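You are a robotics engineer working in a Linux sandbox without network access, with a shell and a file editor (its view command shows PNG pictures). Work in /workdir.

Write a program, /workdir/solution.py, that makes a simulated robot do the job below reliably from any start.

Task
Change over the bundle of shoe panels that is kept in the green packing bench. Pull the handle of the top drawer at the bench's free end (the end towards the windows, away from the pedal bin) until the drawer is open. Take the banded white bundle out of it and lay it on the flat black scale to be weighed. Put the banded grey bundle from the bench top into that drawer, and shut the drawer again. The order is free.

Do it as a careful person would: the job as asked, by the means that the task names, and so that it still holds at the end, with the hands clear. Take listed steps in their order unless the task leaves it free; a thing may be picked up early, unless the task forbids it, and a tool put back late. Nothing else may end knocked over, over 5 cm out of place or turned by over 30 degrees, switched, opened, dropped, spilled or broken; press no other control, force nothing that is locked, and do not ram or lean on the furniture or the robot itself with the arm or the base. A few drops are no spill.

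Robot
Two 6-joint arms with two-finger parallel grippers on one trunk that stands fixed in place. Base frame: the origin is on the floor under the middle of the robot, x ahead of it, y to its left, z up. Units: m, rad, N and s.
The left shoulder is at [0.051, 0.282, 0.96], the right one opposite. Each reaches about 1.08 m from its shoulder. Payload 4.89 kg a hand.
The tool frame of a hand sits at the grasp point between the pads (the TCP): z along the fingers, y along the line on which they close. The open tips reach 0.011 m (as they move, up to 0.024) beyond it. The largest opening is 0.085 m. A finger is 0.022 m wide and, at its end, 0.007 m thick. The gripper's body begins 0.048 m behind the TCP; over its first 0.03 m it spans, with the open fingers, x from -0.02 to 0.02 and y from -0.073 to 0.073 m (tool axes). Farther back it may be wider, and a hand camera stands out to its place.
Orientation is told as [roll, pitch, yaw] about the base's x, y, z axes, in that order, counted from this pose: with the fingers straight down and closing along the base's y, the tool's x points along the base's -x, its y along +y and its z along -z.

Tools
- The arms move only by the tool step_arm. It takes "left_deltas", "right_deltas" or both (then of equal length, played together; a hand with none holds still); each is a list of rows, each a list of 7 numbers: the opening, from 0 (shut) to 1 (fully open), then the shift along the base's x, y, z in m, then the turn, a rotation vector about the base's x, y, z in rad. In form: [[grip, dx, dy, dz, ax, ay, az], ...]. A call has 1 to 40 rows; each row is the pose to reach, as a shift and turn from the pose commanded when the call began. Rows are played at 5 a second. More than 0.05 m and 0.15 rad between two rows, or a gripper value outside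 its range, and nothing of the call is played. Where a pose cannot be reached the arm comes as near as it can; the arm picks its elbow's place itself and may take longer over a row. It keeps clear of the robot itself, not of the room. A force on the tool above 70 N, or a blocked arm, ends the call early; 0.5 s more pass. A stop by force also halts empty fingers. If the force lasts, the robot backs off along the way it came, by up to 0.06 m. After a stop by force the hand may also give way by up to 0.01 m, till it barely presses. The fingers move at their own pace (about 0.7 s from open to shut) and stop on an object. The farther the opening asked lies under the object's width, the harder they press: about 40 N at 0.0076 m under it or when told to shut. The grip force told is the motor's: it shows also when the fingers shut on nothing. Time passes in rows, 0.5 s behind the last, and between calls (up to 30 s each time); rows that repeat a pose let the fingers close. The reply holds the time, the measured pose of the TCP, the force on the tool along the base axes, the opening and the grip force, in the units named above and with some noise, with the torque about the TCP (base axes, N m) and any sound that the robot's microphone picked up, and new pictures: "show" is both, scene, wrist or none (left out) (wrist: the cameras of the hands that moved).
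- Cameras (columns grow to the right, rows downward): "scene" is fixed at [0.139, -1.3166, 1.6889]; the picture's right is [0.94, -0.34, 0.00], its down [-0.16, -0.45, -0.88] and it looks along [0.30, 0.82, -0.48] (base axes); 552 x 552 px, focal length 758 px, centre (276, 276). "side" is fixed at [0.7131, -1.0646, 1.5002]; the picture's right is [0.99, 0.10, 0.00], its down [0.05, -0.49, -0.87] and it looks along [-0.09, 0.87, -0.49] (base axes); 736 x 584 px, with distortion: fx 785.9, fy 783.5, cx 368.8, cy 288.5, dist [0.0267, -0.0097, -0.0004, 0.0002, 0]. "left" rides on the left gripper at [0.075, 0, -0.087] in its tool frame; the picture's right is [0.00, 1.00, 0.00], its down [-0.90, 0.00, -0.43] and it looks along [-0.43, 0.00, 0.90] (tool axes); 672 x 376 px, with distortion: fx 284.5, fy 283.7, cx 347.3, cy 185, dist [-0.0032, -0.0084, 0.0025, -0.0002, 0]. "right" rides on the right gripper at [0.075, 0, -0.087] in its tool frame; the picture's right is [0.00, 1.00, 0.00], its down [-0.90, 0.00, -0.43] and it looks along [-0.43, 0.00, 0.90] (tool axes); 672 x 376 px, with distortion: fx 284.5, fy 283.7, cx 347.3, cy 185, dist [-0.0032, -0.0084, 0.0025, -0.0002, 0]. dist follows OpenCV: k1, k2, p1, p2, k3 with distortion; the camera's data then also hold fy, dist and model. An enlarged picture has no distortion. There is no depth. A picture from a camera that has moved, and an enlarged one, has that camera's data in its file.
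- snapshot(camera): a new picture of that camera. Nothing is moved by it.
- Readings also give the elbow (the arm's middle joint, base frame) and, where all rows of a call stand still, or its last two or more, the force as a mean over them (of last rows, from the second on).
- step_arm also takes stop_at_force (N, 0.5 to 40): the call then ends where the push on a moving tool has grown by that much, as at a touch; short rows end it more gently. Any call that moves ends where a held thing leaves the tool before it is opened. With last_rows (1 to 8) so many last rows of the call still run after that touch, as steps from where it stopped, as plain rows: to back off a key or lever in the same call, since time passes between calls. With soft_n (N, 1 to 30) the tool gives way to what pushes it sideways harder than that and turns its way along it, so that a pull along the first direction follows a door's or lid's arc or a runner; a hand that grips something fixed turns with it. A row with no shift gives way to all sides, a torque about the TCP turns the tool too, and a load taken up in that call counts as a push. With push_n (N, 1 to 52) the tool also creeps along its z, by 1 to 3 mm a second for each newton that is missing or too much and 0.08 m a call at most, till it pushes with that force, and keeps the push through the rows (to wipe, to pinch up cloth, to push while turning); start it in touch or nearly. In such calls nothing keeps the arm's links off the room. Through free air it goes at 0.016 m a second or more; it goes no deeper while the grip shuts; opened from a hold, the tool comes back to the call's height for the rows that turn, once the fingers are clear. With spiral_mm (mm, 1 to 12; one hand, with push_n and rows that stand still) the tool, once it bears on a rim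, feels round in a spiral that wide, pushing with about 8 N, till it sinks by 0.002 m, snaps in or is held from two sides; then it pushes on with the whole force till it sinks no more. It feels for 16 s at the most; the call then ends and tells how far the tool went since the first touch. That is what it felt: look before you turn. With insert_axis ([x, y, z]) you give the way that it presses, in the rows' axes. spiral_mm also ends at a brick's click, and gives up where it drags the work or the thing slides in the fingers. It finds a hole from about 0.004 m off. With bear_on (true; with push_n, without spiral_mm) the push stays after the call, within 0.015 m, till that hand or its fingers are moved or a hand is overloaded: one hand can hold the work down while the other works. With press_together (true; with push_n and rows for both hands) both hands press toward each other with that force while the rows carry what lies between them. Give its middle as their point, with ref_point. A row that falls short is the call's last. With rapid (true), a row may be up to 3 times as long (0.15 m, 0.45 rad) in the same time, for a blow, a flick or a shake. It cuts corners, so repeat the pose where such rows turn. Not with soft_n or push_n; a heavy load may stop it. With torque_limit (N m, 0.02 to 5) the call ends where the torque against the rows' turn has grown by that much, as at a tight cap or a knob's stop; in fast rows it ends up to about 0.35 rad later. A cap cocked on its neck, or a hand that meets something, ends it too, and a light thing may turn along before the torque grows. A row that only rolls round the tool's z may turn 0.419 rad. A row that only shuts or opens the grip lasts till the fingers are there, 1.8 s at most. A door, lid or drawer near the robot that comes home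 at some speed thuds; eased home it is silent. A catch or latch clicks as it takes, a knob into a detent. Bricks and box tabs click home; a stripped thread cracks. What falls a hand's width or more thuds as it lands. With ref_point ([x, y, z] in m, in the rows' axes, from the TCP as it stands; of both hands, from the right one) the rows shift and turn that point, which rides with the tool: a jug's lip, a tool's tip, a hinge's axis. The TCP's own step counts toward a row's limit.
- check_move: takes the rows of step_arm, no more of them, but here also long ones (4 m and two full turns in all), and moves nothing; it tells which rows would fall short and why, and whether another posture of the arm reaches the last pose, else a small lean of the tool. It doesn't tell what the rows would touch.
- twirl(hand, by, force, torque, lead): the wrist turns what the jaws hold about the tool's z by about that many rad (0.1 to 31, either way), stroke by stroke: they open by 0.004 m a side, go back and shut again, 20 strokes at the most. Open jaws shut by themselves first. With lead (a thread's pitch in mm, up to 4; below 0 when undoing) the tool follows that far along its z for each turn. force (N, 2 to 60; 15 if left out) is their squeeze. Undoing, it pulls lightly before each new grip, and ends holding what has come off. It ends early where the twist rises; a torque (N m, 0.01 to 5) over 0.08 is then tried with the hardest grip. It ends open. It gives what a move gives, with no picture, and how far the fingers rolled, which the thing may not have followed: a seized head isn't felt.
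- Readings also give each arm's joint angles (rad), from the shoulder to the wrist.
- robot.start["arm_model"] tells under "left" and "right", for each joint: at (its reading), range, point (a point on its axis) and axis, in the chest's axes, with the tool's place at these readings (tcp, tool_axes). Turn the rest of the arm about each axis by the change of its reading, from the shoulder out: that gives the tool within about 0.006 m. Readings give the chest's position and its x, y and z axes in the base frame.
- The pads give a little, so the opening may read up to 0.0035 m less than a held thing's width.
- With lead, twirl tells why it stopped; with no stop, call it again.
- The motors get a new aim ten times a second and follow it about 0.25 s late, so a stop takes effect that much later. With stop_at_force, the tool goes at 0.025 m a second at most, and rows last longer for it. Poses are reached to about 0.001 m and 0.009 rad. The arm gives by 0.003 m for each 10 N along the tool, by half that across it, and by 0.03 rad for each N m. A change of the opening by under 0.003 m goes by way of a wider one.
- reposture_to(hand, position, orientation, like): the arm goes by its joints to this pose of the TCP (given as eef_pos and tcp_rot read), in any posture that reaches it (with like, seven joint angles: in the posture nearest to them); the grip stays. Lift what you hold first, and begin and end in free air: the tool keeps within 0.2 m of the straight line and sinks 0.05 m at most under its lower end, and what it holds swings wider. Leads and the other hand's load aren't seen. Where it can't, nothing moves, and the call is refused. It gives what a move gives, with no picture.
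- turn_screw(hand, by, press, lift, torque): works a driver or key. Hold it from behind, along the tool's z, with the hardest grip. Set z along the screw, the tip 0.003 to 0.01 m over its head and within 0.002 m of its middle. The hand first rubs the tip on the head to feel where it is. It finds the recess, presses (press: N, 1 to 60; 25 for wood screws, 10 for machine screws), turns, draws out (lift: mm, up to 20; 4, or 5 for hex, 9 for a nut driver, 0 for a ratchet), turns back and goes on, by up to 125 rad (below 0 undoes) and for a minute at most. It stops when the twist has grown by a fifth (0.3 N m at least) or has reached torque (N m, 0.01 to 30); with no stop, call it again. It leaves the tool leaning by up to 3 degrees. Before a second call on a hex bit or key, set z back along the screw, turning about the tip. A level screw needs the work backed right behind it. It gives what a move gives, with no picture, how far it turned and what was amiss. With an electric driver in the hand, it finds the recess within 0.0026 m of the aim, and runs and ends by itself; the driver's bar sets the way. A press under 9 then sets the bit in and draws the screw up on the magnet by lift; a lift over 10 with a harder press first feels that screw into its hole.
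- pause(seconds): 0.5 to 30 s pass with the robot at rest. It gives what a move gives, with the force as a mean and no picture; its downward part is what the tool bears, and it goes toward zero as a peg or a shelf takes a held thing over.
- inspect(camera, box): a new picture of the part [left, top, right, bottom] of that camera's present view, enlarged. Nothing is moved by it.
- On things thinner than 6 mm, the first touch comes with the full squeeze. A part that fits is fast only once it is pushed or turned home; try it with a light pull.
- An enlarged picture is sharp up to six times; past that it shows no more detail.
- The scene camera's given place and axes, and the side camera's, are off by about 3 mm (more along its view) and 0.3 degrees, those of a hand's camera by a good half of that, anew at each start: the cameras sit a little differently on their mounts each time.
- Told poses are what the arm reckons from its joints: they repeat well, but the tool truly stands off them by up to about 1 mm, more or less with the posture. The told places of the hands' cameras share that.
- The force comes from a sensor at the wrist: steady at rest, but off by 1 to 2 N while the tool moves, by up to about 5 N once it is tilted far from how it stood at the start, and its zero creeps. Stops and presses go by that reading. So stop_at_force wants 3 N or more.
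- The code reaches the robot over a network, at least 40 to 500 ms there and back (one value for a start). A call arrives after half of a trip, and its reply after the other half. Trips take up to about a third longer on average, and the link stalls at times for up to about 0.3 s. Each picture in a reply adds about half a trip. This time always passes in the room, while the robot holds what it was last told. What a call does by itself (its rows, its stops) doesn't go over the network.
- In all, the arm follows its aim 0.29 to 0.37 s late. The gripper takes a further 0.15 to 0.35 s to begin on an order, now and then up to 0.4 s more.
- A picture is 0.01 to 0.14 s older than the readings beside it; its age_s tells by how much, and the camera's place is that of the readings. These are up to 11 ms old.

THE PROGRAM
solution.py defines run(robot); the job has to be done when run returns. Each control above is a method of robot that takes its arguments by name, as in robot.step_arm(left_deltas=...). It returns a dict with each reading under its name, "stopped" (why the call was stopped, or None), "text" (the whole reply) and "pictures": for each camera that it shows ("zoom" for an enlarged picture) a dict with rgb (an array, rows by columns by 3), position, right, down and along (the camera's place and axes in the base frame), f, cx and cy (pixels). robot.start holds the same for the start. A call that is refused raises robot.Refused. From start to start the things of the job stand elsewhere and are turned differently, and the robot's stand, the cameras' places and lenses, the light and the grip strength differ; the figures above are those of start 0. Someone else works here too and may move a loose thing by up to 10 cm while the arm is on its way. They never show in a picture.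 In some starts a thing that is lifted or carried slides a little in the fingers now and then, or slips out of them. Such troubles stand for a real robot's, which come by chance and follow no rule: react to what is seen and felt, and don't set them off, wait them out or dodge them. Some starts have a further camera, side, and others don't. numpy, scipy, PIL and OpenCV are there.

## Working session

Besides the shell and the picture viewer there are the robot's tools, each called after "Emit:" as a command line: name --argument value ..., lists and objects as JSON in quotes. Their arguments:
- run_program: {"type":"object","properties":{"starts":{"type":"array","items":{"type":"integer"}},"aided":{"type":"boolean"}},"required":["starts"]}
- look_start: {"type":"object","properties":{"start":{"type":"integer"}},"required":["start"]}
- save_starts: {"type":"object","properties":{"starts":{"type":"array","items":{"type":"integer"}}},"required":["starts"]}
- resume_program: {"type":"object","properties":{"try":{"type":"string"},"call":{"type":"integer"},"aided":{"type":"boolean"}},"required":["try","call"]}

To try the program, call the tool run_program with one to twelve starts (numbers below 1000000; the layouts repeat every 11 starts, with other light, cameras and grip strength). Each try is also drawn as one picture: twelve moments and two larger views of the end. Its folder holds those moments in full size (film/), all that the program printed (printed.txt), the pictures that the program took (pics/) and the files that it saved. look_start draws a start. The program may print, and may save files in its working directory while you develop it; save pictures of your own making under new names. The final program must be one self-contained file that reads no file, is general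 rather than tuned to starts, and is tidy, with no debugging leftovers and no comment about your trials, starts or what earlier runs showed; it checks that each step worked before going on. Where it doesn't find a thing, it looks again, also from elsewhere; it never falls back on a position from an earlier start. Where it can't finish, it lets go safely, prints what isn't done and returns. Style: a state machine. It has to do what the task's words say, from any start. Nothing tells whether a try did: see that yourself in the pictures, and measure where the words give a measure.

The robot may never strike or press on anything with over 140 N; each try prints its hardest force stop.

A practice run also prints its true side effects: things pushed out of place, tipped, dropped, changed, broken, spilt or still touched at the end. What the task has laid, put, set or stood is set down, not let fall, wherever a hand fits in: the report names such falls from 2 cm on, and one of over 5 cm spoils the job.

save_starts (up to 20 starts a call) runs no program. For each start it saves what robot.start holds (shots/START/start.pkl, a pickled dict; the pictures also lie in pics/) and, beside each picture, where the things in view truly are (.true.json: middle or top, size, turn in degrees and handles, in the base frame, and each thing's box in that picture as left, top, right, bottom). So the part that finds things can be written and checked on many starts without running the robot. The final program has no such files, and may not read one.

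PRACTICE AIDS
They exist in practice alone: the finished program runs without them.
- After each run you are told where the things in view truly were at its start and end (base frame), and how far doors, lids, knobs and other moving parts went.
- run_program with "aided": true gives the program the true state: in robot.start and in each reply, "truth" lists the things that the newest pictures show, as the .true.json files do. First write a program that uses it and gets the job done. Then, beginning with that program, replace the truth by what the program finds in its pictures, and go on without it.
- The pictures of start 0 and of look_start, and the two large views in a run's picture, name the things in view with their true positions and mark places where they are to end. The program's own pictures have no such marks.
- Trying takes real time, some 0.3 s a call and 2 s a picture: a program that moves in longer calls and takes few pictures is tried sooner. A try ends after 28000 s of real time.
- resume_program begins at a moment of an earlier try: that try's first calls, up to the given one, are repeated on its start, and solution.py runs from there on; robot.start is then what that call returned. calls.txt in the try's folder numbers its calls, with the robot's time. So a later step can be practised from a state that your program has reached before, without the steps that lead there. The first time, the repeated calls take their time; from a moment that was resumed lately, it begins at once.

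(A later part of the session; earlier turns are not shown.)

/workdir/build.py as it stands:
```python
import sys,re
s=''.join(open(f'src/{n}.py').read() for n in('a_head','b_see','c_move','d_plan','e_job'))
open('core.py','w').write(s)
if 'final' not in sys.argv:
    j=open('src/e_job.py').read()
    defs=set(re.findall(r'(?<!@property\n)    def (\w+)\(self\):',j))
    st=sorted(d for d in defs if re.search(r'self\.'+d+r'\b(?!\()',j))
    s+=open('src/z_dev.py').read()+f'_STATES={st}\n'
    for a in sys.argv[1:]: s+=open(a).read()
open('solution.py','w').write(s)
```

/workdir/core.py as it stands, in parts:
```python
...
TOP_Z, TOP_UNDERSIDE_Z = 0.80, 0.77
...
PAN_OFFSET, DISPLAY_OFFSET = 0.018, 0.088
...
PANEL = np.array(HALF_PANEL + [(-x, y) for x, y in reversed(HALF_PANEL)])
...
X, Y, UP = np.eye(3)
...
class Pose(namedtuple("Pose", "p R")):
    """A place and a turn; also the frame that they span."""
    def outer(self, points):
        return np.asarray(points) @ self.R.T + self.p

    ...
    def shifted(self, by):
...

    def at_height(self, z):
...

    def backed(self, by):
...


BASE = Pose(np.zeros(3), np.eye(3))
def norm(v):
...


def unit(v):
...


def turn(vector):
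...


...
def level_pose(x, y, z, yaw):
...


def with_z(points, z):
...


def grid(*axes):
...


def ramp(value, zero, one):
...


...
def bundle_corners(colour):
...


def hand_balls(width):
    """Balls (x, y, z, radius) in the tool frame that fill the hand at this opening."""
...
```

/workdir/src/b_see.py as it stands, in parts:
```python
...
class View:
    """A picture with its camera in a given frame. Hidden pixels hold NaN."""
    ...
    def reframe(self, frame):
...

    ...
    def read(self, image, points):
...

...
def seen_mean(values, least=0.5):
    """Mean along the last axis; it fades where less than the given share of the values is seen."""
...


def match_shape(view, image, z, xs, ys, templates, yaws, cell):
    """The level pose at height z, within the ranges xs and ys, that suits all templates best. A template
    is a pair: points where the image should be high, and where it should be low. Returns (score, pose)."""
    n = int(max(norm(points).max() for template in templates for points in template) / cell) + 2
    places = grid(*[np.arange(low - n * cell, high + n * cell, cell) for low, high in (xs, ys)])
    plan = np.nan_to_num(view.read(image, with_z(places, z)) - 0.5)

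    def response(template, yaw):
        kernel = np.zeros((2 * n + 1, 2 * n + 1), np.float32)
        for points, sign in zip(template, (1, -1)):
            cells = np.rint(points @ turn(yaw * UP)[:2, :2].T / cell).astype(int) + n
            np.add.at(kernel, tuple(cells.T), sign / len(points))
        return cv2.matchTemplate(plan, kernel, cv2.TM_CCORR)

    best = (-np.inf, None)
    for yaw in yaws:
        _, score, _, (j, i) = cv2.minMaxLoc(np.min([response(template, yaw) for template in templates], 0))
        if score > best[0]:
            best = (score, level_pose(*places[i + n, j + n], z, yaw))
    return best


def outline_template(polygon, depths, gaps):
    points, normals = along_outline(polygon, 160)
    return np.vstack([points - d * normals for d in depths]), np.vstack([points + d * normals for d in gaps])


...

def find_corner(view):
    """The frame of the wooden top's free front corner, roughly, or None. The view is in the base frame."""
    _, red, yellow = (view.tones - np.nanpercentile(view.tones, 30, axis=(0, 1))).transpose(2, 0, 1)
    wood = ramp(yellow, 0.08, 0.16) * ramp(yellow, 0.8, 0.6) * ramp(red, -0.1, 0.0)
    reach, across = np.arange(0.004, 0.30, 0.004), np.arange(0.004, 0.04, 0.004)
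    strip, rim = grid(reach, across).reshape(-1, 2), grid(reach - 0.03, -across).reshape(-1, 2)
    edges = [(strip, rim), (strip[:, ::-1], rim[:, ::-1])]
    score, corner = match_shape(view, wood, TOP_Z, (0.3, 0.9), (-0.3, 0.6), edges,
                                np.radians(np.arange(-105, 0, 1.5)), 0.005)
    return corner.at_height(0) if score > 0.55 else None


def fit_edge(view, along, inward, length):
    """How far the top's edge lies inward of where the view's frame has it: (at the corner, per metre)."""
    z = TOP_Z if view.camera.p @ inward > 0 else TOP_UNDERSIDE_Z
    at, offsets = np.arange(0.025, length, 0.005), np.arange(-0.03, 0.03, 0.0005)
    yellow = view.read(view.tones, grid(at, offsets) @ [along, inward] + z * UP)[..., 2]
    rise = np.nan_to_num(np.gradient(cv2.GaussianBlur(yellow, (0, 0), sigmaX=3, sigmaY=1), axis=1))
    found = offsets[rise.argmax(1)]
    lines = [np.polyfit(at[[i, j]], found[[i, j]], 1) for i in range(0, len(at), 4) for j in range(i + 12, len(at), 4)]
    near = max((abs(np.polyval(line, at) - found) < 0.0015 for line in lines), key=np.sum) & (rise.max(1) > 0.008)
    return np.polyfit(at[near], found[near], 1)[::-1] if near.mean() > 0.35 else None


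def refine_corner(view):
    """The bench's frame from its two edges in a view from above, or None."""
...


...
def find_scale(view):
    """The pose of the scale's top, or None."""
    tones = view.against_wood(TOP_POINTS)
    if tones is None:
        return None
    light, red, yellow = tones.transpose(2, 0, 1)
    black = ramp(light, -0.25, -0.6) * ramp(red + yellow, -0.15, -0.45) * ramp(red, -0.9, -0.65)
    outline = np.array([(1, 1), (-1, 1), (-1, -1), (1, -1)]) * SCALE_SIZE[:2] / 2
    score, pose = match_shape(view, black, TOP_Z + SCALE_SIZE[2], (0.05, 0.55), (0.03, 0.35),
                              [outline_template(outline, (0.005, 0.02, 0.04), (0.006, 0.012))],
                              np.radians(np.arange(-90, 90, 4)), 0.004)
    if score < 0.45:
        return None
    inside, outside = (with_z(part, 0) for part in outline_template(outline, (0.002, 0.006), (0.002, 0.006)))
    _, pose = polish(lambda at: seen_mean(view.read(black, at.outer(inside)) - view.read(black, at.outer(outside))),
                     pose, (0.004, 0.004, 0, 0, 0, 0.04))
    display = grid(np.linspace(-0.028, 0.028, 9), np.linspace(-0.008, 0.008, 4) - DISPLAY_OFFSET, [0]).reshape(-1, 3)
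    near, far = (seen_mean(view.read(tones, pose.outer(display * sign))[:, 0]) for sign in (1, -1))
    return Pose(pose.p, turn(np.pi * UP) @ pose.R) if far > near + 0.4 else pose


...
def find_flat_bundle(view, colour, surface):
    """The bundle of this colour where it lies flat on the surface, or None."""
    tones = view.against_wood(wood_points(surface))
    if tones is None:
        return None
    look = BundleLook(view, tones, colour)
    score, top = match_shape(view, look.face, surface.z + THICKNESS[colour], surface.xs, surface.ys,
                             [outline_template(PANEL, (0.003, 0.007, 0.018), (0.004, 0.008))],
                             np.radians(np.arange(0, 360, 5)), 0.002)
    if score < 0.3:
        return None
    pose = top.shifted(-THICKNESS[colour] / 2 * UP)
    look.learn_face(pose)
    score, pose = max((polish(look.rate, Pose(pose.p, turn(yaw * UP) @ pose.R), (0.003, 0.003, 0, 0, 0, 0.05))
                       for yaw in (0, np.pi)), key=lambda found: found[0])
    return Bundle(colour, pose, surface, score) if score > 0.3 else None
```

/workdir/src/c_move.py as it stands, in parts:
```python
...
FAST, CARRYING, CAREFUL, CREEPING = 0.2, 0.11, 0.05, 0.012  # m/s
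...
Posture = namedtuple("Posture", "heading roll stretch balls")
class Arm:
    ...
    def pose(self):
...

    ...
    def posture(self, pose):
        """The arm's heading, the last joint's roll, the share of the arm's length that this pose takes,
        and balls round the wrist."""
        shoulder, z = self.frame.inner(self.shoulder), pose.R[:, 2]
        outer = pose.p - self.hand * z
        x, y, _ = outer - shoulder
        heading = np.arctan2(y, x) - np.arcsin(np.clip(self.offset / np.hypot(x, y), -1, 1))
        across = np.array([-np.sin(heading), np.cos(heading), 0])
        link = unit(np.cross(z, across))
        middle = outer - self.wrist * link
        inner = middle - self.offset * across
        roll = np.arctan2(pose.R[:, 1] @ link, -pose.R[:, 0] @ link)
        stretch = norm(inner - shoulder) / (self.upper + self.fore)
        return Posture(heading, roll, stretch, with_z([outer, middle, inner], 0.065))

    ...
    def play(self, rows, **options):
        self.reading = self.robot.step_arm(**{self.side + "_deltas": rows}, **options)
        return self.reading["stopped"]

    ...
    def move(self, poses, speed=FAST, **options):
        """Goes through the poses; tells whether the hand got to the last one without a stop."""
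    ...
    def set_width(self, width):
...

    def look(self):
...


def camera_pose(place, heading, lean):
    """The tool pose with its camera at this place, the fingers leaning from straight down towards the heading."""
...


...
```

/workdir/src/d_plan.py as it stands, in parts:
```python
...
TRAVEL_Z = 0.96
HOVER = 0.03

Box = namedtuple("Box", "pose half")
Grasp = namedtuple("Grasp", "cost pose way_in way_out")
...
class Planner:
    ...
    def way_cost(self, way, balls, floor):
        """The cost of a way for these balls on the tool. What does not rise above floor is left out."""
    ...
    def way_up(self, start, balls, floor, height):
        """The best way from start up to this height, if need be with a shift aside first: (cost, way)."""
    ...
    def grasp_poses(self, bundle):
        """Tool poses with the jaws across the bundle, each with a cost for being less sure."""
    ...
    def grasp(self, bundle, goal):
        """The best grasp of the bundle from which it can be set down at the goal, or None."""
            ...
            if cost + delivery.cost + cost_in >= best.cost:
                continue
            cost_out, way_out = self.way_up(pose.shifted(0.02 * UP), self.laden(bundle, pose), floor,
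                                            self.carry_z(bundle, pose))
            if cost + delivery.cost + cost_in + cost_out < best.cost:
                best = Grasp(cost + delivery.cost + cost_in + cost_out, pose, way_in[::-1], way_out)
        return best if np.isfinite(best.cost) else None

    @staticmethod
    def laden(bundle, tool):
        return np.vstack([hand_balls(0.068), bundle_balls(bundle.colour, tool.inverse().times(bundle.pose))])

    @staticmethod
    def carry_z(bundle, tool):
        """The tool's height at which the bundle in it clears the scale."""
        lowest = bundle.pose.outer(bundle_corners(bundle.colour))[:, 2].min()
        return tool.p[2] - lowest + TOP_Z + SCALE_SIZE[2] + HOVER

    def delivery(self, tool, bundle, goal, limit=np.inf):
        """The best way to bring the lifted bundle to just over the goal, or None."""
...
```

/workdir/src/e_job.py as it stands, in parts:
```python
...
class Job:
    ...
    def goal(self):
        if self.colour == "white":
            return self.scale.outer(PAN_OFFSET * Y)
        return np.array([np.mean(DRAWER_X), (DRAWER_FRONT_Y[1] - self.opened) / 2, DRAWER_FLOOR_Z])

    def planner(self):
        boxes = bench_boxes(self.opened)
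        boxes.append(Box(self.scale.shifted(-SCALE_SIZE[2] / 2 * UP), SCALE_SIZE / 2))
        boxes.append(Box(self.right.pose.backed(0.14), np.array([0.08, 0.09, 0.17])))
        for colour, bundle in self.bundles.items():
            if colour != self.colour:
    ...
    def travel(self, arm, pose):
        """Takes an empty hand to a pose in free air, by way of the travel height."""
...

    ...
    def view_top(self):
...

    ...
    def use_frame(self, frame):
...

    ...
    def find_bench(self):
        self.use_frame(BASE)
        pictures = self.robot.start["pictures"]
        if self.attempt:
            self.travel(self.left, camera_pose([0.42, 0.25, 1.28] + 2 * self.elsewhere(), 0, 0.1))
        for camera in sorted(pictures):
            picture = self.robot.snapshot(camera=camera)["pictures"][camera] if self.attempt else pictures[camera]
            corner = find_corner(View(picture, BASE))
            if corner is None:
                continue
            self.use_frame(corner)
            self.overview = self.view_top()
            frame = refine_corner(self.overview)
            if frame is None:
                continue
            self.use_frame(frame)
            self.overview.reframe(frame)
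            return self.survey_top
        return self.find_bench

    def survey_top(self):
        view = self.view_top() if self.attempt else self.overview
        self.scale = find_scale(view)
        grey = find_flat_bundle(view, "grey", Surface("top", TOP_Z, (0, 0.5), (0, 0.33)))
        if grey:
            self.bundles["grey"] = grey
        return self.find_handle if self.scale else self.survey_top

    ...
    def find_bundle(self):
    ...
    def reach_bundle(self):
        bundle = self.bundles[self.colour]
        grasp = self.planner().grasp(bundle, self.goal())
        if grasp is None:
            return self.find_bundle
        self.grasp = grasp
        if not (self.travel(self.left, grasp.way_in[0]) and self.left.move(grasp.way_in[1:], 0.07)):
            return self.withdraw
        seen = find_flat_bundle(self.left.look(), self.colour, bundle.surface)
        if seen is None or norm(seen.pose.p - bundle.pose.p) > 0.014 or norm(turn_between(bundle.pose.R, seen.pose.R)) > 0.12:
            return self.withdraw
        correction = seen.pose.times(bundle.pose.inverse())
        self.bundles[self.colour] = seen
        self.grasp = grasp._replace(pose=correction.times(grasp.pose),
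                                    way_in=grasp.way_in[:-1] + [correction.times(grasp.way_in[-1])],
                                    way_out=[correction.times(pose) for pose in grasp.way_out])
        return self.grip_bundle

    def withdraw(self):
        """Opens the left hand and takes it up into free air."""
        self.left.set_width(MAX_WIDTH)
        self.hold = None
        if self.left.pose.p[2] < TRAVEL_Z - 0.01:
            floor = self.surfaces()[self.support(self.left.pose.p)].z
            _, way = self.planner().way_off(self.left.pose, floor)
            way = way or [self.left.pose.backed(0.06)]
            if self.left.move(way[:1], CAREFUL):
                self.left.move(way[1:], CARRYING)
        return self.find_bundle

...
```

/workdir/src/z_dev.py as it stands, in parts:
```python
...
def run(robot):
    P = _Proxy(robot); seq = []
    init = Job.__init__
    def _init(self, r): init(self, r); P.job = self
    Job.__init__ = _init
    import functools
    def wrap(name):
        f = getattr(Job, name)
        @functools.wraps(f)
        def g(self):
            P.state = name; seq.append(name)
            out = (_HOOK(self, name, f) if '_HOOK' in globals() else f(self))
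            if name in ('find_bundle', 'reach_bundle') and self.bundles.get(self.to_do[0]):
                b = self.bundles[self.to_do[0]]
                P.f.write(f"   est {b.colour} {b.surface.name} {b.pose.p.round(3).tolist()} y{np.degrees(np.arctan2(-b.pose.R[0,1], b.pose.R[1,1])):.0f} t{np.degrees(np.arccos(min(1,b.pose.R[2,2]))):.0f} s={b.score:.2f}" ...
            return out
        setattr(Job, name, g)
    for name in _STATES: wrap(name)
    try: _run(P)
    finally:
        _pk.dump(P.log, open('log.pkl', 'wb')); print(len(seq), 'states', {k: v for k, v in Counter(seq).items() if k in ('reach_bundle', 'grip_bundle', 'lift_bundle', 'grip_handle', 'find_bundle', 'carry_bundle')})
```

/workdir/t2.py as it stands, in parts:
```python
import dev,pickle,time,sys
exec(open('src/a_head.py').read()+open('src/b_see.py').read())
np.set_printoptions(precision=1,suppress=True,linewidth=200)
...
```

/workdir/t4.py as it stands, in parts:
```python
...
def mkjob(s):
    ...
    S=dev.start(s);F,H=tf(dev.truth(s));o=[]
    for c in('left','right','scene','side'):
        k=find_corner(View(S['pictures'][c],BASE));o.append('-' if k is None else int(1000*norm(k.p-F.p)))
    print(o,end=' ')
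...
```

View /workdir/v/a.png

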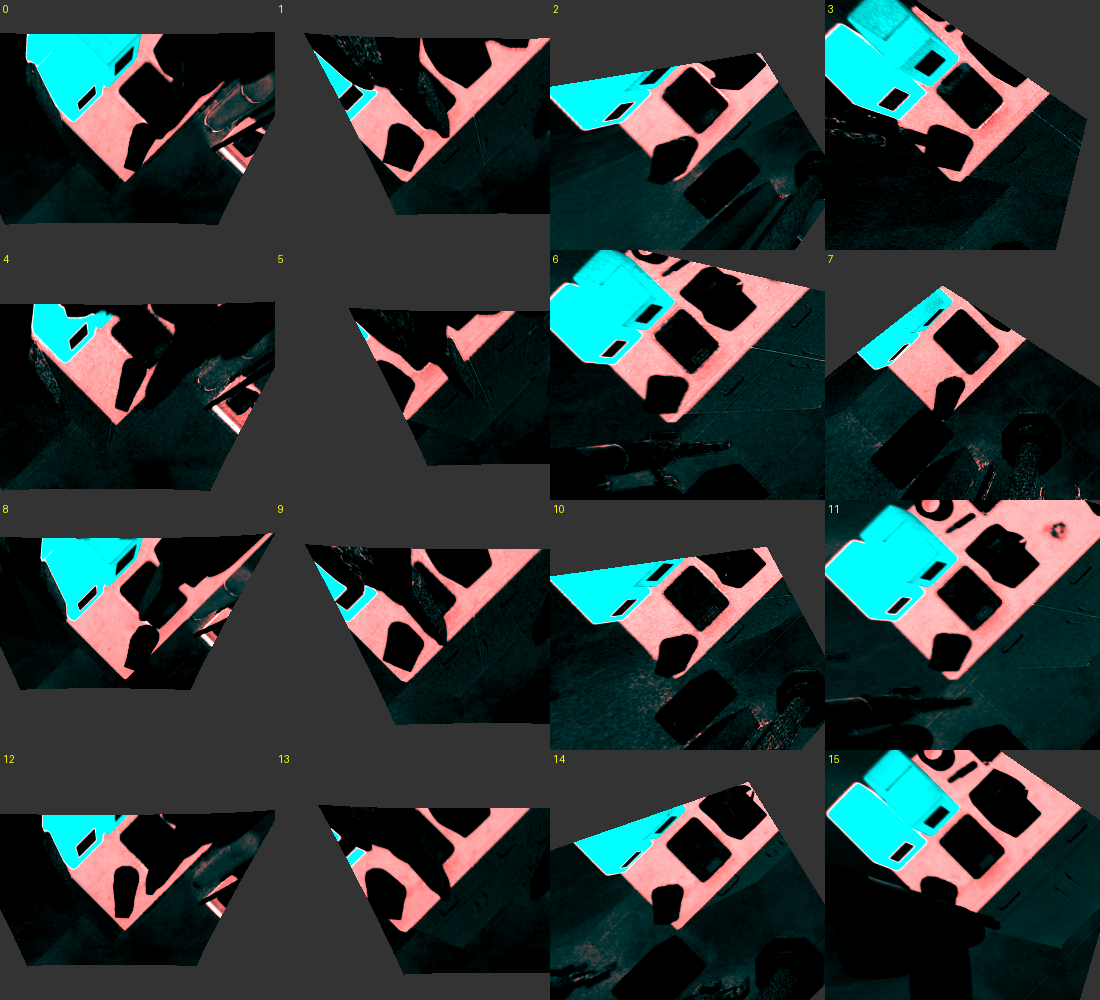

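```bash
cd /workdir; cat > ed.py <<'E'
def rep(f,*pairs):
    s=open(f).read()
    for a,b in zip(pairs[::2],pairs[1::2]):
        assert s.count(a)==1,(s.count(a),a)
        s=s.replace(a,b)
    open(f,'w').write(s)
def cut(f,a,b,new):
    s=open(f).read();i=s.index(a);j=s.index(b,i) if b else len(s)
    open(f,'w').write(s[:i]+new+s[j:])
E
python3 - <<'E'
from ed import *
f='src/b_see.py'
rep(f,"def match_shape(view, image, z,","def match_shape(images, z,",
"""    is a pair: points where the image should be high, and where it should be low. Returns (score, pose).\"\"\"""",
"""    is a pair: points where the (view, image) pairs should be high, and where low. Returns (score, pose).\"\"\"""",
"plan = np.nan_to_num(view.read(image, with_z(places, z)) - 0.5)","plan = np.float32(seen_mean(np.dstack([view.read(image, with_z(places, z)) for view, image in images]) - 0.5))",
"match_shape(view, black,","match_shape([(view, black)],","match_shape(view, look.face,","match_shape([(view, look.face)],","np.arange(-0.03, 0.03, 0.0005)","np.arange(-0.045, 0.045, 0.0005)")
cut(f,"def find_corner","def fit_edge",'''def find_corner(views):
    """The frame of the wooden top's free front corner, roughly, or None. The views are in the base frame."""
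    images = []
    for view in views:
        _, red, yellow = (view.tones - np.nanpercentile(view.tones, 30, axis=(0, 1))).transpose(2, 0, 1)
        images.append((view, ramp(yellow, 0.08, 0.16) * ramp(yellow, 0.8, 0.6) * ramp(red, -0.1, 0.0)))
    strip = grid(np.arange(0.005, 0.3, 0.005), np.arange(0.005, 0.05, 0.005)).reshape(-1, 2)
    beyond = grid(np.arange(-0.05, 0.3, 0.005), -np.geomspace(0.005, 0.25, 25)).reshape(-1, 2)
    edges = [(strip, beyond), (strip[:, ::-1], beyond[:, ::-1])]
    score, corner = match_shape(images, TOP_Z, (0.3, 0.9), (-0.3, 0.6), edges,
                                np.radians(np.arange(-105, 0, 1.5)), 0.005)
    return corner.at_height(0) if score > 0.35 else None


''')
cut('src/e_job.py',"        for camera in sorted(pictures):","    def survey_top",'''            pictures = {camera: self.robot.snapshot(camera=camera)["pictures"][camera] for camera in pictures}
        cameras = ["left"] if self.attempt % 2 else pictures
        corner = find_corner([View(pictures[camera], BASE) for camera in cameras])
        if corner is None:
            return self.find_bench
        self.use_frame(corner)
        self.overview = self.view_top()
        frame = refine_corner(self.overview)
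        if frame is None:
            return self.find_bench
        self.use_frame(frame)
        self.overview.reframe(frame)
        return self.survey_top

''')
rep('t4.py',"""    for c in('left','right','scene','side'):
        k=find_corner(View(S['pictures'][c],BASE))""","""    for cs in(('left',),('left','right','scene'),('left','right','scene','side')):
        k=find_corner([View(S['pictures'][c],BASE) for c in cs])""")
E
python3 build.py; python3 t4.py | head -1; cat > t3.py <<'E'
from t4 import *
j=mkjob(32);j.to_do=['white'];b=j.bundles['white'];P=j.planner()
for c,p in list(P.grasp_poses(b))[::3]:
    z=P.carry_z(b,p);d=P.delivery(p.at_height(z),b._replace(pose=b.pose.shifted((z-p.p[2])*UP)),j.goal())
    print(p.R[:,2],round(j.left.posture(p).roll,2),round(P.way_cost([p],hand_balls(.085),.632),2),d and round(d.cost,2))
E
python3 t3.py
```

```text
[11, 66, 59] [4, 12, 8] [4, 11, 11] [87, 30, 20] [9, 9, 9] [16, 7, 2] [8, 8, 155] [8, 8, 12] [9, 12, 19] [98, 25, 33] [4, 22, 9] [19, 99, 60] [8, 15, 25] [2, 7, 7] [83, 32, 26] [8, 8, 8] [13, 11, 18] [186, 8, 13] [19, 16, 18] [9, 15, 8] 
[-0.57  0.37 -0.73] 0.57 inf None
[-0.47  0.31 -0.83] 0.64 inf None
[-0.36  0.24 -0.9 ] 0.71 inf None
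[-0.25  0.16 -0.96] 0.76 inf None
[-0.13  0.08 -0.99] 0.81 0.85 None
[ 0.  0. -1.] 0.84 1.66 None
[ 0.13 -0.08 -0.99] 0.87 inf None
[ 0.25 -0.16 -0.96] 0.89 inf 3.13
[ 0.36 -0.24 -0.9 ] 0.89 inf 0.08
[ 0.57 -0.37 -0.73] -2.28 inf 0.0
[ 0.47 -0.31 -0.83] -2.26 inf 0.03
[ 0.36 -0.24 -0.9 ] -2.25 inf 0.32
[ 0.25 -0.16 -0.96] -2.25 inf 4.26
[ 0.13 -0.08 -0.99] -2.27 inf None
[ 0.  0. -1.] -2.3 1.66 None
[-0.13  0.08 -0.99] -2.33 1.94 None
[-0.25  0.16 -0.96] -2.38 inf None
[-0.36  0.24 -0.9 ] -2.43 inf None
```

```bash
cd /workdir; python3 - <<'E'
from ed import *
f='src/b_see.py'
cut(f,"def match_shape","def outline_template",'''def match_shape(view, image, z, xs, ys, template, yaws, cell):
    """The level pose at height z, within the ranges xs and ys, that suits the template best: (score, pose).
    A template is a pair: points where the image should be high, and points where it should be low."""
    n = int(norm(np.vstack(template)).max() / cell) + 2
    places = grid(*[np.arange(low - n * cell, high + n * cell, cell) for low, high in (xs, ys)])
    plan = np.nan_to_num(view.read(image, with_z(places, z)) - 0.5)
    best = (-np.inf, None)
    for yaw in yaws:
        kernel = np.zeros((2 * n + 1, 2 * n + 1), np.float32)
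        for points, sign in zip(template, (1, -1)):
            cells = np.rint(points @ turn(yaw * UP)[:2, :2].T / cell).astype(int) + n
            np.add.at(kernel, tuple(cells.T), sign / len(points))
        _, score, _, (j, i) = cv2.minMaxLoc(cv2.matchTemplate(plan, kernel, cv2.TM_CCORR))
        if score > best[0]:
            best = (score, level_pose(*places[i + n, j + n], z, yaw))
    return best


''')
rep(f,"match_shape([(view, black)],","match_shape(view, black,","match_shape([(view, look.face)],","match_shape(view, look.face,",
"[outline_template(outline, (0.005, 0.02, 0.04), (0.006, 0.012))]","outline_template(outline, (0.005, 0.02, 0.04), (0.006, 0.012))",
"[outline_template(PANEL, (0.003, 0.007, 0.018), (0.004, 0.008))]","outline_template(PANEL, (0.003, 0.007, 0.018), (0.004, 0.008))")
cut(f,"def find_corner","def fit_edge",'''def find_corner(views):
    """The frame of the wooden top's free front corner, roughly, or None. The views are in the base frame."""
    places = with_z(grid(np.arange(0.3, 1.3, 0.004), np.arange(-0.5, 0.7, 0.004)), TOP_Z)
    votes = []
    for view in views:
        _, red, yellow = (view.tones - np.nanpercentile(view.tones, 30, axis=(0, 1))).transpose(2, 0, 1)
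        votes.append(view.read(ramp(yellow, 0.08, 0.2) * ramp(yellow, 0.8, 0.6) * ramp(red, -0.1, 0.0), places))
    wood = np.uint8(seen_mean(np.dstack(votes)) > 0.45)
    count, labels, stats, _ = cv2.connectedComponentsWithStats(cv2.morphologyEx(wood, cv2.MORPH_OPEN, np.ones((3, 3))))
    areas = stats[1:, cv2.CC_STAT_AREA]
    if count < 2 or areas.max() < 500:
        return None
    points = places[np.isin(labels, 1 + np.flatnonzero(areas > 0.25 * areas.max()))]

    def enclosing(yaw):
        local = points @ turn(yaw * UP)
        low = np.percentile(local, 0.5, axis=0)
        return np.sum(local[:, :2] < low[:2] + 0.015), Pose(turn(yaw * UP) @ low, turn(yaw * UP)).at_height(0)

    return max(map(enclosing, np.radians(np.arange(-88, 0, 0.5))), key=lambda found: found[0])[1]


''')
E
cat > hook_drag.py <<'E'
def _HOOK(j,name,f):
    if name!='reach_bundle': return f(j)
    L=j.left
    for force,w in((8,0),(15,0.02)):
        b=j.bundles['white'];R=camera_pose([0,0,0],np.pi/2,0.2).R
        P=Pose(b.pose.p+UP*(.024+.024),R)
        L.set_width(w);j.travel(L,P.backed(.05).shifted(-.03*Y).at_height(.96));L.move([P.backed(.05).shifted(-.03*Y),P.shifted(.015*UP)],.07)
        L.move([P.shifted(-.012*UP)],CREEPING,stop_at_force=force)
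        for k in range(3):L.move([L.pose.shifted(np.array([.012,-.012,-.0003]))],.03)
        L.move([L.pose.shifted(.03*UP)]);L.set_width(.085);j.find_bundle()
E
python3 build.py hook_drag.py; python3 t4.py | head -1
```

```text
[7, 18, 25] [2, 15, 9] [4, 12, 17] [8, 9, 17] [1, 20, 17] [2, 5, 4] [5, 23, 35] [2, 6, 13] [4, 17, 15] [9, 25, 24] [8, 22, 20] [4, 20, 27] [6, 17, 16] [3, 1, 9] [3, 3, 12] [4, 14, 14] [9, 17, 10] [4, 26, 21] [6, 23, 17] [5, 6, 4] 
```

Emit:
run_program --starts '[33]' --aided true

```text
start 33: the program ran to its end; ended at 80 s after 39 calls; force stops 0; side effects: none; picture: runs/005_start33/film.png
truly, at the start (base frame, m): left top drawer middle [0.866, 0.173, 0.664], slid to 0.0 (shut 0.0, open 0.33); kitchen scale pan top [0.918, 0.112, 0.818], turned -45.0 degrees; banded grey bundle middle [0.721, 0.27, 0.829], turned 116.0 degrees
truly, at the end (base frame, m): left top drawer middle [0.633, -0.06, 0.664], slid to 0.33 (shut 0.0, open 0.33); banded white bundle middle [0.622, 0.02, 0.656], turned 101.0 degrees; kitchen scale pan top [0.918, 0.112, 0.818], turned -45.0 degrees; banded grey bundle middle [0.721, 0.27, 0.829], turned 116.0 degrees; band drawer top [0.679, -0.014, 0.632], turned 45.0 degrees; kitchen scale tare button middle [0.883, -0.001, 0.819], slid to -0.0 (shut 0.0, open 0.002); kitchen scale middle [0.905, 0.099, 0.809], turned -45.0 degrees
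truly, parts that move: left top drawer slides from 0 (shut) to 330 (open) mm: 0 at the start, 0 to 330 on the way, 330 at the end; kitchen scale tare button slides from 0 (shut) to 2 (open) mm: -0 at the start, -0 to -0 on the way, -0 at the end; left cupboard door turns from 0 (shut) to 105 (open) degrees: 0 at the start, 0 to 0 on the way, 0 at the end
11 states {'grip_handle': 1, 'find_bundle': 3, 'reach_bundle': 1}
```

```bash
cd /workdir; cut -c1-200 runs/005_start33/log.txt | sed 's/step_arm //'
```

```text
1 find_bench l t=2.4 p=[0.1, 0.031, 1.13] F=[-0.7, 0.0, -0.3] w=0.0851  
2 find_bench snapshot left #0 | grey [0.036, 0.182, 0.829] y161.0 t0 | scale [0.287, 0.187, 0.809] y0.0 t0
3 find_handle check_moveright hand would fall short: row 5 (row 5: the arm would meet the robot's body; short by 0
4 find_handle check_moveevery row is in reach
5 find_handle r t=7.2 p=[0.262, -0.089, 0.739] F=[-0.2, -0.7, 0.8] w=0.0851  
6 find_handle snapshot right #1 | grey [0.048, 0.149, 0.829] y161.0 t0 | scale [0.299, 0.158, 0.809] y0.0 t0
7 grip_handle r t=9.6 p=[0.262, -0.089, 0.739] F=[-0.1, -0.9, 0.4] w=0.0294  
8 grip_handle r t=11.6 p=[0.246, -0.044, 0.714] F=[-0.1, -1.4, 0.1] w=0.0294  
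9 grip_handle r t=13.9 p=[0.234, -0.015, 0.7] F=[-0.6, -1.4, 0.3] w=0.0294  
10 grip_handle r t=15.7 p=[0.234, -0.015, 0.701] F=[0.5, 0.2, 2.8] w=0.0096  
11 pull_drawer r t=20.6 p=[0.233, -0.319, 0.701] F=[1.5, 2.9, 3.8] w=0.0096  
12 pull_drawer r t=23.4 p=[0.233, -0.343, 0.701] F=[0.9, 3.2, 4.7] w=0.0096  
13 pull_drawer r t=25.5 p=[0.233, -0.343, 0.701] F=[0.1, -0.2, -0.2] w=0.0304  
14 pull_drawer r t=27.4 p=[0.25, -0.382, 0.717] F=[-0.1, -0.2, 0.1] w=0.0304  
15 take_watch r t=33.6 p=[0.486, -0.286, 1.151] F=[-1.2, -1.1, 0.5] w=0.0304  
16 find_bundle l t=35.9 p=[0.21, -0.183, 0.993] F=[0.5, 0.5, -0.1] w=0.0851  
17 find_bundle snapshot left #2 | white [0.116, -0.062, 0.656] y146.0 t0
   est white drawer [0.116, -0.063, 0.656] y146 t0 s=0.74
18 reach_bundle l t=38.1 p=[0.21, -0.183, 0.993] F=[0.3, 0.3, 0.3] w=0.0  
19 reach_bundle l t=39.7 p=[0.116, -0.103, 0.96] F=[0.0, 0.1, 0.1] w=0.0  
20 reach_bundle l t=44.6 p=[0.117, -0.063, 0.718] F=[-0.2, -0.2, 0.1] w=0.0  
21 reach_bundle l t=47.0 p=[0.116, -0.064, 0.704] F=[-0.8, -0.3, 1.0] w=0.0  stopped in row 9 (left hand): the force on the tool changed by as much as w
22 reach_bundle l t=48.5 p=[0.129, -0.075, 0.704] F=[-0.5, 0.3, 0.6] w=0.0  
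23 reach_bundle l t=49.9 p=[0.141, -0.087, 0.703] F=[0.1, -0.1, 0.8] w=0.0  
24 reach_bundle l t=51.4 p=[0.153, -0.099, 0.703] F=[-0.4, 0.6, -0.2] w=0.0  
25 reach_bundle l t=52.4 p=[0.153, -0.099, 0.733] F=[0.1, -0.2, -0.6] w=0.0  
26 reach_bundle l t=54.7 p=[0.153, -0.099, 0.733] F=[0.0, -0.2, -0.4] w=0.0851  
27 find_bundle l t=57.5 p=[0.21, -0.183, 0.993] F=[0.5, 0.6, -0.3] w=0.0851  
28 find_bundle snapshot left #3 | white [0.12, -0.065, 0.656] y146.0 t0
   est white drawer [0.12, -0.066, 0.656] y146 t0 s=0.74
29 find_bundle l t=59.7 p=[0.21, -0.183, 0.993] F=[0.3, 0.2, -0.2] w=0.0198  
30 find_bundle l t=61.4 p=[0.12, -0.106, 0.961] F=[-0.1, -0.5, -0.2] w=0.0198  
31 find_bundle l t=66.2 p=[0.12, -0.067, 0.718] F=[-0.4, -0.4, -0.1] w=0.0198  
32 find_bundle l t=69.3 p=[0.12, -0.066, 0.696] F=[-1.3, 0.2, 9.3] w=0.0198  
33 find_bundle l t=70.7 p=[0.132, -0.077, 0.696] F=[0.5, 2.5, 10.0] w=0.0198  
34 find_bundle l t=72.2 p=[0.143, -0.089, 0.696] F=[0.9, 5.7, 9.6] w=0.0205  
35 find_bundle l t=73.6 p=[0.156, -0.101, 0.695] F=[-0.2, 4.1, 11.0] w=0.0205  
36 find_bundle l t=74.7 p=[0.155, -0.102, 0.721] F=[-0.3, -0.6, -0.2] w=0.0198  
37 find_bundle l t=76.5 p=[0.155, -0.102, 0.722] F=[-0.4, -0.3, -0.1] w=0.0848  
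38 find_bundle l t=79.4 p=[0.21, -0.183, 0.993] F=[0.4, 0.2, -0.3] w=0.0848  
39 find_bundle snapshot left #4 | white [0.154, -0.098, 0.656] y146.0 t0
   est white drawer [0.153, -0.099, 0.656] y147 t0 s=0.77
   est white drawer [0.153, -0.099, 0.656] y147 t0 s=0.77
```

```bash
cd /workdir; python3 - <<'E'
from ed import *
rep('src/c_move.py',"""        return Posture(heading, roll, stretch, with_z([outer, middle, inner], 0.065))""",
"""        elbow = (shoulder + inner) / 2 + self.fore * np.sqrt(max(0.0, 1 - stretch ** 2)) * unit(np.cross(inner - shoulder, across))
        forearm = unit(elbow - inner)
        joints = [outer - 0.025 * z, (outer + middle) / 2, middle - 0.025 * link, (middle + inner) / 2,
                  inner + 0.025 * unit(inner - middle), inner, inner + 0.06 * forearm, inner + 0.12 * forearm]
        return Posture(heading, roll, stretch, with_z(joints, 0.044))""")
rep('src/d_plan.py','''    @staticmethod
    def laden(''','''    def drag(self, bundle, target):
        """The best way to put the fingertips on the bundle's top and to draw it to the target, or None."""
        balls, floor, shift = hand_balls(DRAG_WIDTH), bundle.surface.z, (target - bundle.pose.p) * (X + Y)
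        top = bundle.pose.outer(bundle_corners(bundle.colour))[:, 2].max()
        options = []
        for heading in np.arange(8) * np.pi / 4:
            for lean in (0, -0.25, -0.5, -0.7):
                R = camera_pose(np.zeros(3), heading, lean).R
                tips = (balls[:, :3] @ R[2] - balls[:, 3]).min()
                for along in (0, -0.04, 0.04):
                    pose = Pose(bundle.pose.outer(along * Y), R).backed(0.02).at_height(top - tips)
                    cost = 4 * lean ** 2 + 30 * abs(along) + 0.05 * abs(self.arm.posture(pose).roll)
                    way = [pose.shifted(0.02 * UP), pose, pose.shifted(shift)]
                    options.append((cost + self.way_cost(way, balls, floor), pose))
        best = Grasp(np.inf, None, None, None)
        for cost, pose in sorted(options, key=lambda option: option[0]):
            if cost >= best.cost:
                break
            more, way = self.way_up(pose.shifted(0.02 * UP), balls, floor, TRAVEL_Z)
            if cost + more < best.cost:
                best = Grasp(cost + more, pose, way[::-1], [pose.shifted(shift)])
        return best if np.isfinite(best.cost) else None

    @staticmethod
    def laden(''',"HOVER = 0.03\n","HOVER = 0.03\nDRAG_WIDTH = 0.02\n")
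rep('src/e_job.py',"""        if grasp is None:
            return self.find_bundle
""","""        cramped = grasp is None or grasp.cost > 3
        if cramped and norm((self.open_place(bundle) - bundle.pose.p)[:2]) > 0.025:
            return self.drag_bundle
        if grasp is None:
            return self.find_bundle
""","""    def withdraw(self):""","""    def drag_bundle(self):
        bundle = self.bundles[self.colour]
        drag = self.planner().drag(bundle, self.open_place(bundle))
        if drag is None:
            return self.find_bundle
        self.left.set_width(DRAG_WIDTH)
        if not (self.travel(self.left, drag.way_in[0]) and self.left.move(drag.way_in[1:], 0.07)):
            return self.withdraw
        self.left.look()
        if not self.left.move([drag.pose.shifted(-0.012 * UP)], CREEPING, stop_at_force=5):
            self.left.move([self.left.pose] * 2, push_n=9)
            self.left.move([self.left.pose.shifted(drag.way_out[0].p - drag.pose.p)], 0.035, push_n=9)
        self.left.move([self.left.pose.shifted(0.025 * UP)], CAREFUL)
        return self.withdraw

    def withdraw(self):""","""            return self.scale.outer(PAN_OFFSET * Y)
        return np""","""            return self.scale.outer(PAN_OFFSET * Y)
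        return self.drawer_middle()

    def open_place(self, bundle):
        return self.drawer_middle() if bundle.surface.name == "drawer" else bundle.pose.p

    def drawer_middle(self):
        return np""")
rep('src/z_dev.py',"'carry_bundle')","'carry_bundle','drag_bundle')")
E
python3 build.py; python3 t4.py | tail -11 | cut -c1-60
```

```text
22 white 0.0 None   22 grey 0.1 (0.0, 'camup', 0.0, -0.006, 
23 white 4.5 (4.9, 'camup', 0.56, -0.02, 2, 3, -0.6)   23 gr
24 white 0.2 (0.8, 'camup', -0.15, -0.006, 2, 2, -2.4)   24 
25 white 1.2 (2.0, 'camup', 0.56, -0.006, 2, 3, 1.7)   25 gr
26 white 0.2 (0.4, 'camup', 0.3, -0.006, 2, 2, -2.7)   26 gr
27 white 0.8 (0.4, 'camup', 0.3, -0.006, 2, 2, 0.6)   27 gre
28 white 0.1 (1.0, 'camup', 0.56, -0.006, 2, 3, 1.8)   28 gr
29 white 0.2 (1.1, 'camup', 0.3, -0.006, 2, 2, 1.3)   29 gre
30 white 0.3 (0.1, 'camup', 0.15, -0.006, 2, 2, -1.7)   30 g
31 white 0.4 (1.8, 'camup', 0.3, -0.006, 3, 2, -0.3)   31 gr
32 white 0.1 None   32 grey 0.1 (0.0, 'camup', 0.0, -0.006, 
```

Emit:
run_program --starts '[33,34,35,43]' --aided true

```text
start 33: the program ran to its end; ended at 153 s after 82 calls; force stops 0; side effects: white bundle doesn't lie flat; picture: runs/006_start33/film.png
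truly, at the start (base frame, m): left top drawer middle [0.866, 0.173, 0.664], slid to 0.0 (shut 0.0, open 0.33); kitchen scale pan top [0.918, 0.112, 0.818], turned -45.0 degrees; banded grey bundle middle [0.721, 0.27, 0.829], turned 116.0 degrees
truly, at the end (base frame, m): left top drawer middle [0.633, -0.06, 0.664], slid to 0.3294 (shut 0.0, open 0.33); banded white bundle middle [0.91, 0.118, 0.852], turned 9.0 degrees; kitchen scale pan top [0.918, 0.112, 0.818], turned -45.0 degrees; banded grey bundle middle [0.721, 0.27, 0.829], turned 116.0 degrees; band drawer top [0.679, -0.014, 0.632], turned 45.0 degrees; kitchen scale tare button middle [0.883, -0.001, 0.819], slid to -0.0 (shut 0.0, open 0.002); kitchen scale middle [0.905, 0.099, 0.809], turned -45.0 degrees
truly, parts that move: left top drawer slides from 0 (shut) to 330 (open) mm: 0 at the start, 0 to 330 on the way, 329.4 at the end; kitchen scale tare button slides from 0 (shut) to 2 (open) mm: -0 at the start, -0 to -0 on the way, -0 at the end; left cupboard door turns from 0 (shut) to 105 (open) degrees: 0 at the start, 0 to 0 on the way, 0 at the end; middle top drawer slides from 0 (shut) to 330 (open) mm: 0 at the start, 0 to 0 on the way, 0 at the end
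Not done: ['white', 'grey', 'shut'] the step 'find bundle' kept failing
30 states {'grip_handle': 1, 'find_bundle': 10, 'reach_bundle': 3, 'drag_bundle': 1, 'grip_bundle': 1, 'lift_bundle': 1, 'carry_bundle': 1}

start 34: the program ran to its end; ended at 334 s after 193 calls; force stops 0; side effects: none; picture: runs/006_start34/film.png
truly, at the start (base frame, m): left top drawer middle [0.831, 0.208, 0.664], slid to 0.0 (shut 0.0, open 0.33); kitchen scale pan top [0.883, 0.147, 0.818], turned -45.0 degrees; banded grey bundle middle [0.748, 0.323, 0.829], turned -163.0 degrees; yellow tray middle [0.926, 0.474, 0.835], turned 45.0 degrees; kitchen scale middle [0.87, 0.134, 0.809], turned -45.0 degrees; kitchen scale tare button middle [0.848, 0.034, 0.819], slid to -0.0 (shut 0.0, open 0.002)
truly, at the end (base frame, m): left top drawer middle [0.612, -0.011, 0.664], slid to 0.3098 (shut 0.0, open 0.33); banded white bundle middle [0.878, 0.148, 0.842], turned 172.0 degrees; kitchen scale pan top [0.883, 0.147, 0.818], turned -45.0 degrees; banded grey bundle middle [0.748, 0.323, 0.829], turned -163.0 degrees; band drawer top [0.658, 0.035, 0.632], turned 45.0 degrees; kitchen scale middle [0.87, 0.134, 0.809], turned -45.0 degrees; kitchen scale tare button middle [0.848, 0.034, 0.819], slid to -0.0 (shut 0.0, open 0.002); rubber band middle [1.053, 0.176, 0.801]; open plastic bag middle [1.032, -0.005, 0.824]; green tray middle [1.061, 0.339, 0.835], turned 45.0 degrees; marker pen middle [1.167, 0.177, 0.809], turned 125.0 degrees; yellow tray middle [0.926, 0.474, 0.835], turned 45.0 degrees; rubber band middle [1.187, 0.084, 0.803]; masking tape middle [1.237, 0.276, 0.812], turned 45.0 degrees
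truly, parts that move: left top drawer slides from 0 (shut) to 330 (open) mm: 0 at the start, 0 to 328.1 on the way, 309.8 at the end; kitchen scale tare button slides from 0 (shut) to 2 (open) mm: -0 at the start, -0 to -0 on the way, -0 at the end; left cupboard door turns from 0 (shut) to 105 (open) degrees: 0 at the start, 0 to 0 on the way, 0 at the end; middle top drawer slides from 0 (shut) to 330 (open) mm: 0 at the start, 0 to 0 on the way, 0 at the end
164 grip_bundle step_arm l t=289.8 p=[0.29, 0.183, 0.845] F=[-1.0, -0.4, 0.2] w=0.0459  stopped in row 3 (left hand): the held thing left the tool; the commanded p
Not done: ['white', 'grey', 'shut'] the step 'find bundle' kept failing
83 states {'grip_handle': 1, 'find_bundle': 10, 'reach_bundle': 10, 'drag_bundle': 1, 'grip_bundle': 9, 'lift_bundle': 9, 'carry_bundle': 9}

start 35: the program ran to its end; ended at 101 s after 61 calls; force stops 0; side effects: none; picture: runs/006_start35/film.png
truly, at the start (base frame, m): left top drawer middle [0.866, 0.173, 0.664], slid to 0.0 (shut 0.0, open 0.33); kitchen scale pan top [0.918, 0.112, 0.818], turned -45.0 degrees; banded grey bundle middle [0.759, 0.178, 0.829], turned 123.0 degrees; kitchen scale middle [0.905, 0.099, 0.809], turned -45.0 degrees; yellow tray middle [0.962, 0.438, 0.835], turned 45.0 degrees
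truly, at the end (base frame, m): left top drawer middle [0.634, -0.059, 0.664], slid to 0.3287 (shut 0.0, open 0.33); banded white bundle middle [0.92, 0.114, 0.842], turned -106.0 degrees; kitchen scale pan top [0.918, 0.112, 0.818], turned -45.0 degrees; banded grey bundle middle [0.818, 0.203, 0.829], turned 119.0 degrees; band drawer top [0.68, -0.013, 0.632], turned 45.0 degrees; kitchen scale middle [0.905, 0.099, 0.809], turned -45.0 degrees; kitchen scale tare button middle [0.883, -0.001, 0.819], slid to -0.0 (shut 0.0, open 0.002)
truly, parts that move: left top drawer slides from 0 (shut) to 330 (open) mm: 0 at the start, 0 to 328.7 on the way, 328.7 at the end; kitchen scale tare button slides from 0 (shut) to 2 (open) mm: -0 at the start, -0 to -0 on the way, -0 at the end; left cupboard door turns from 0 (shut) to 105 (open) degrees: 0 at the start, 0 to 0 on the way, 0 at the end; middle top drawer slides from 0 (shut) to 330 (open) mm: 0 at the start, 0 to 0 on the way, 0 at the end
Not done: ['grey', 'shut'] the step 'find bundle' kept failing
47 states {'grip_handle': 1, 'find_bundle': 12, 'reach_bundle': 11, 'grip_bundle': 1, 'lift_bundle': 1, 'carry_bundle': 1}

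start 43: the program ran to its end; ended at 186 s after 81 calls; force stops 0; side effects: none; picture: runs/006_start43/film.png
truly, at the start (base frame, m): left top drawer middle [0.902, 0.138, 0.664], slid to 0.0 (shut 0.0, open 0.33); kitchen scale pan top [0.953, 0.076, 0.818], turned -45.0 degrees; banded grey bundle middle [0.771, 0.157, 0.829], turned 106.0 degrees; yellow tray middle [0.997, 0.403, 0.835], turned 45.0 degrees
truly, at the end (base frame, m): left top drawer middle [0.902, 0.138, 0.664], slid to 0.0 (shut 0.0, open 0.33); banded white bundle middle [0.969, 0.071, 0.842], turned -107.0 degrees; kitchen scale pan top [0.953, 0.076, 0.818], turned -45.0 degrees; banded grey bundle middle [0.905, 0.139, 0.661], turned 91.0 degrees; kitchen scale tare button middle [0.919, -0.036, 0.819], slid to -0.0 (shut 0.0, open 0.002); kitchen scale middle [0.94, 0.063, 0.809], turned -45.0 degrees; open plastic bag middle [1.103, -0.075, 0.824]; left cupboard door middle [0.792, 0.027, 0.341], turned to 0.0 degrees (shut 0.0, open 105.0)
truly, parts that move: left top drawer slides from 0 (shut) to 330 (open) mm: 0 at the start, 0 to 328.2 on the way, 0 at the end; kitchen scale tare button slides from 0 (shut) to 2 (open) mm: -0 at the start, -0 to -0 on the way, -0 at the end; left cupboard door turns from 0 (shut) to 105 (open) degrees: 0 at the start, 0 to 0 on the way, 0 at the end; middle top drawer slides from 0 (shut) to 330 (open) mm: 0 at the start, 0 to 0 on the way, 0 at the end
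35 states {'grip_handle': 2, 'find_bundle': 5, 'reach_bundle': 3, 'drag_bundle': 1, 'grip_bundle': 2, 'lift_bundle': 2, 'carry_bundle': 2}
```

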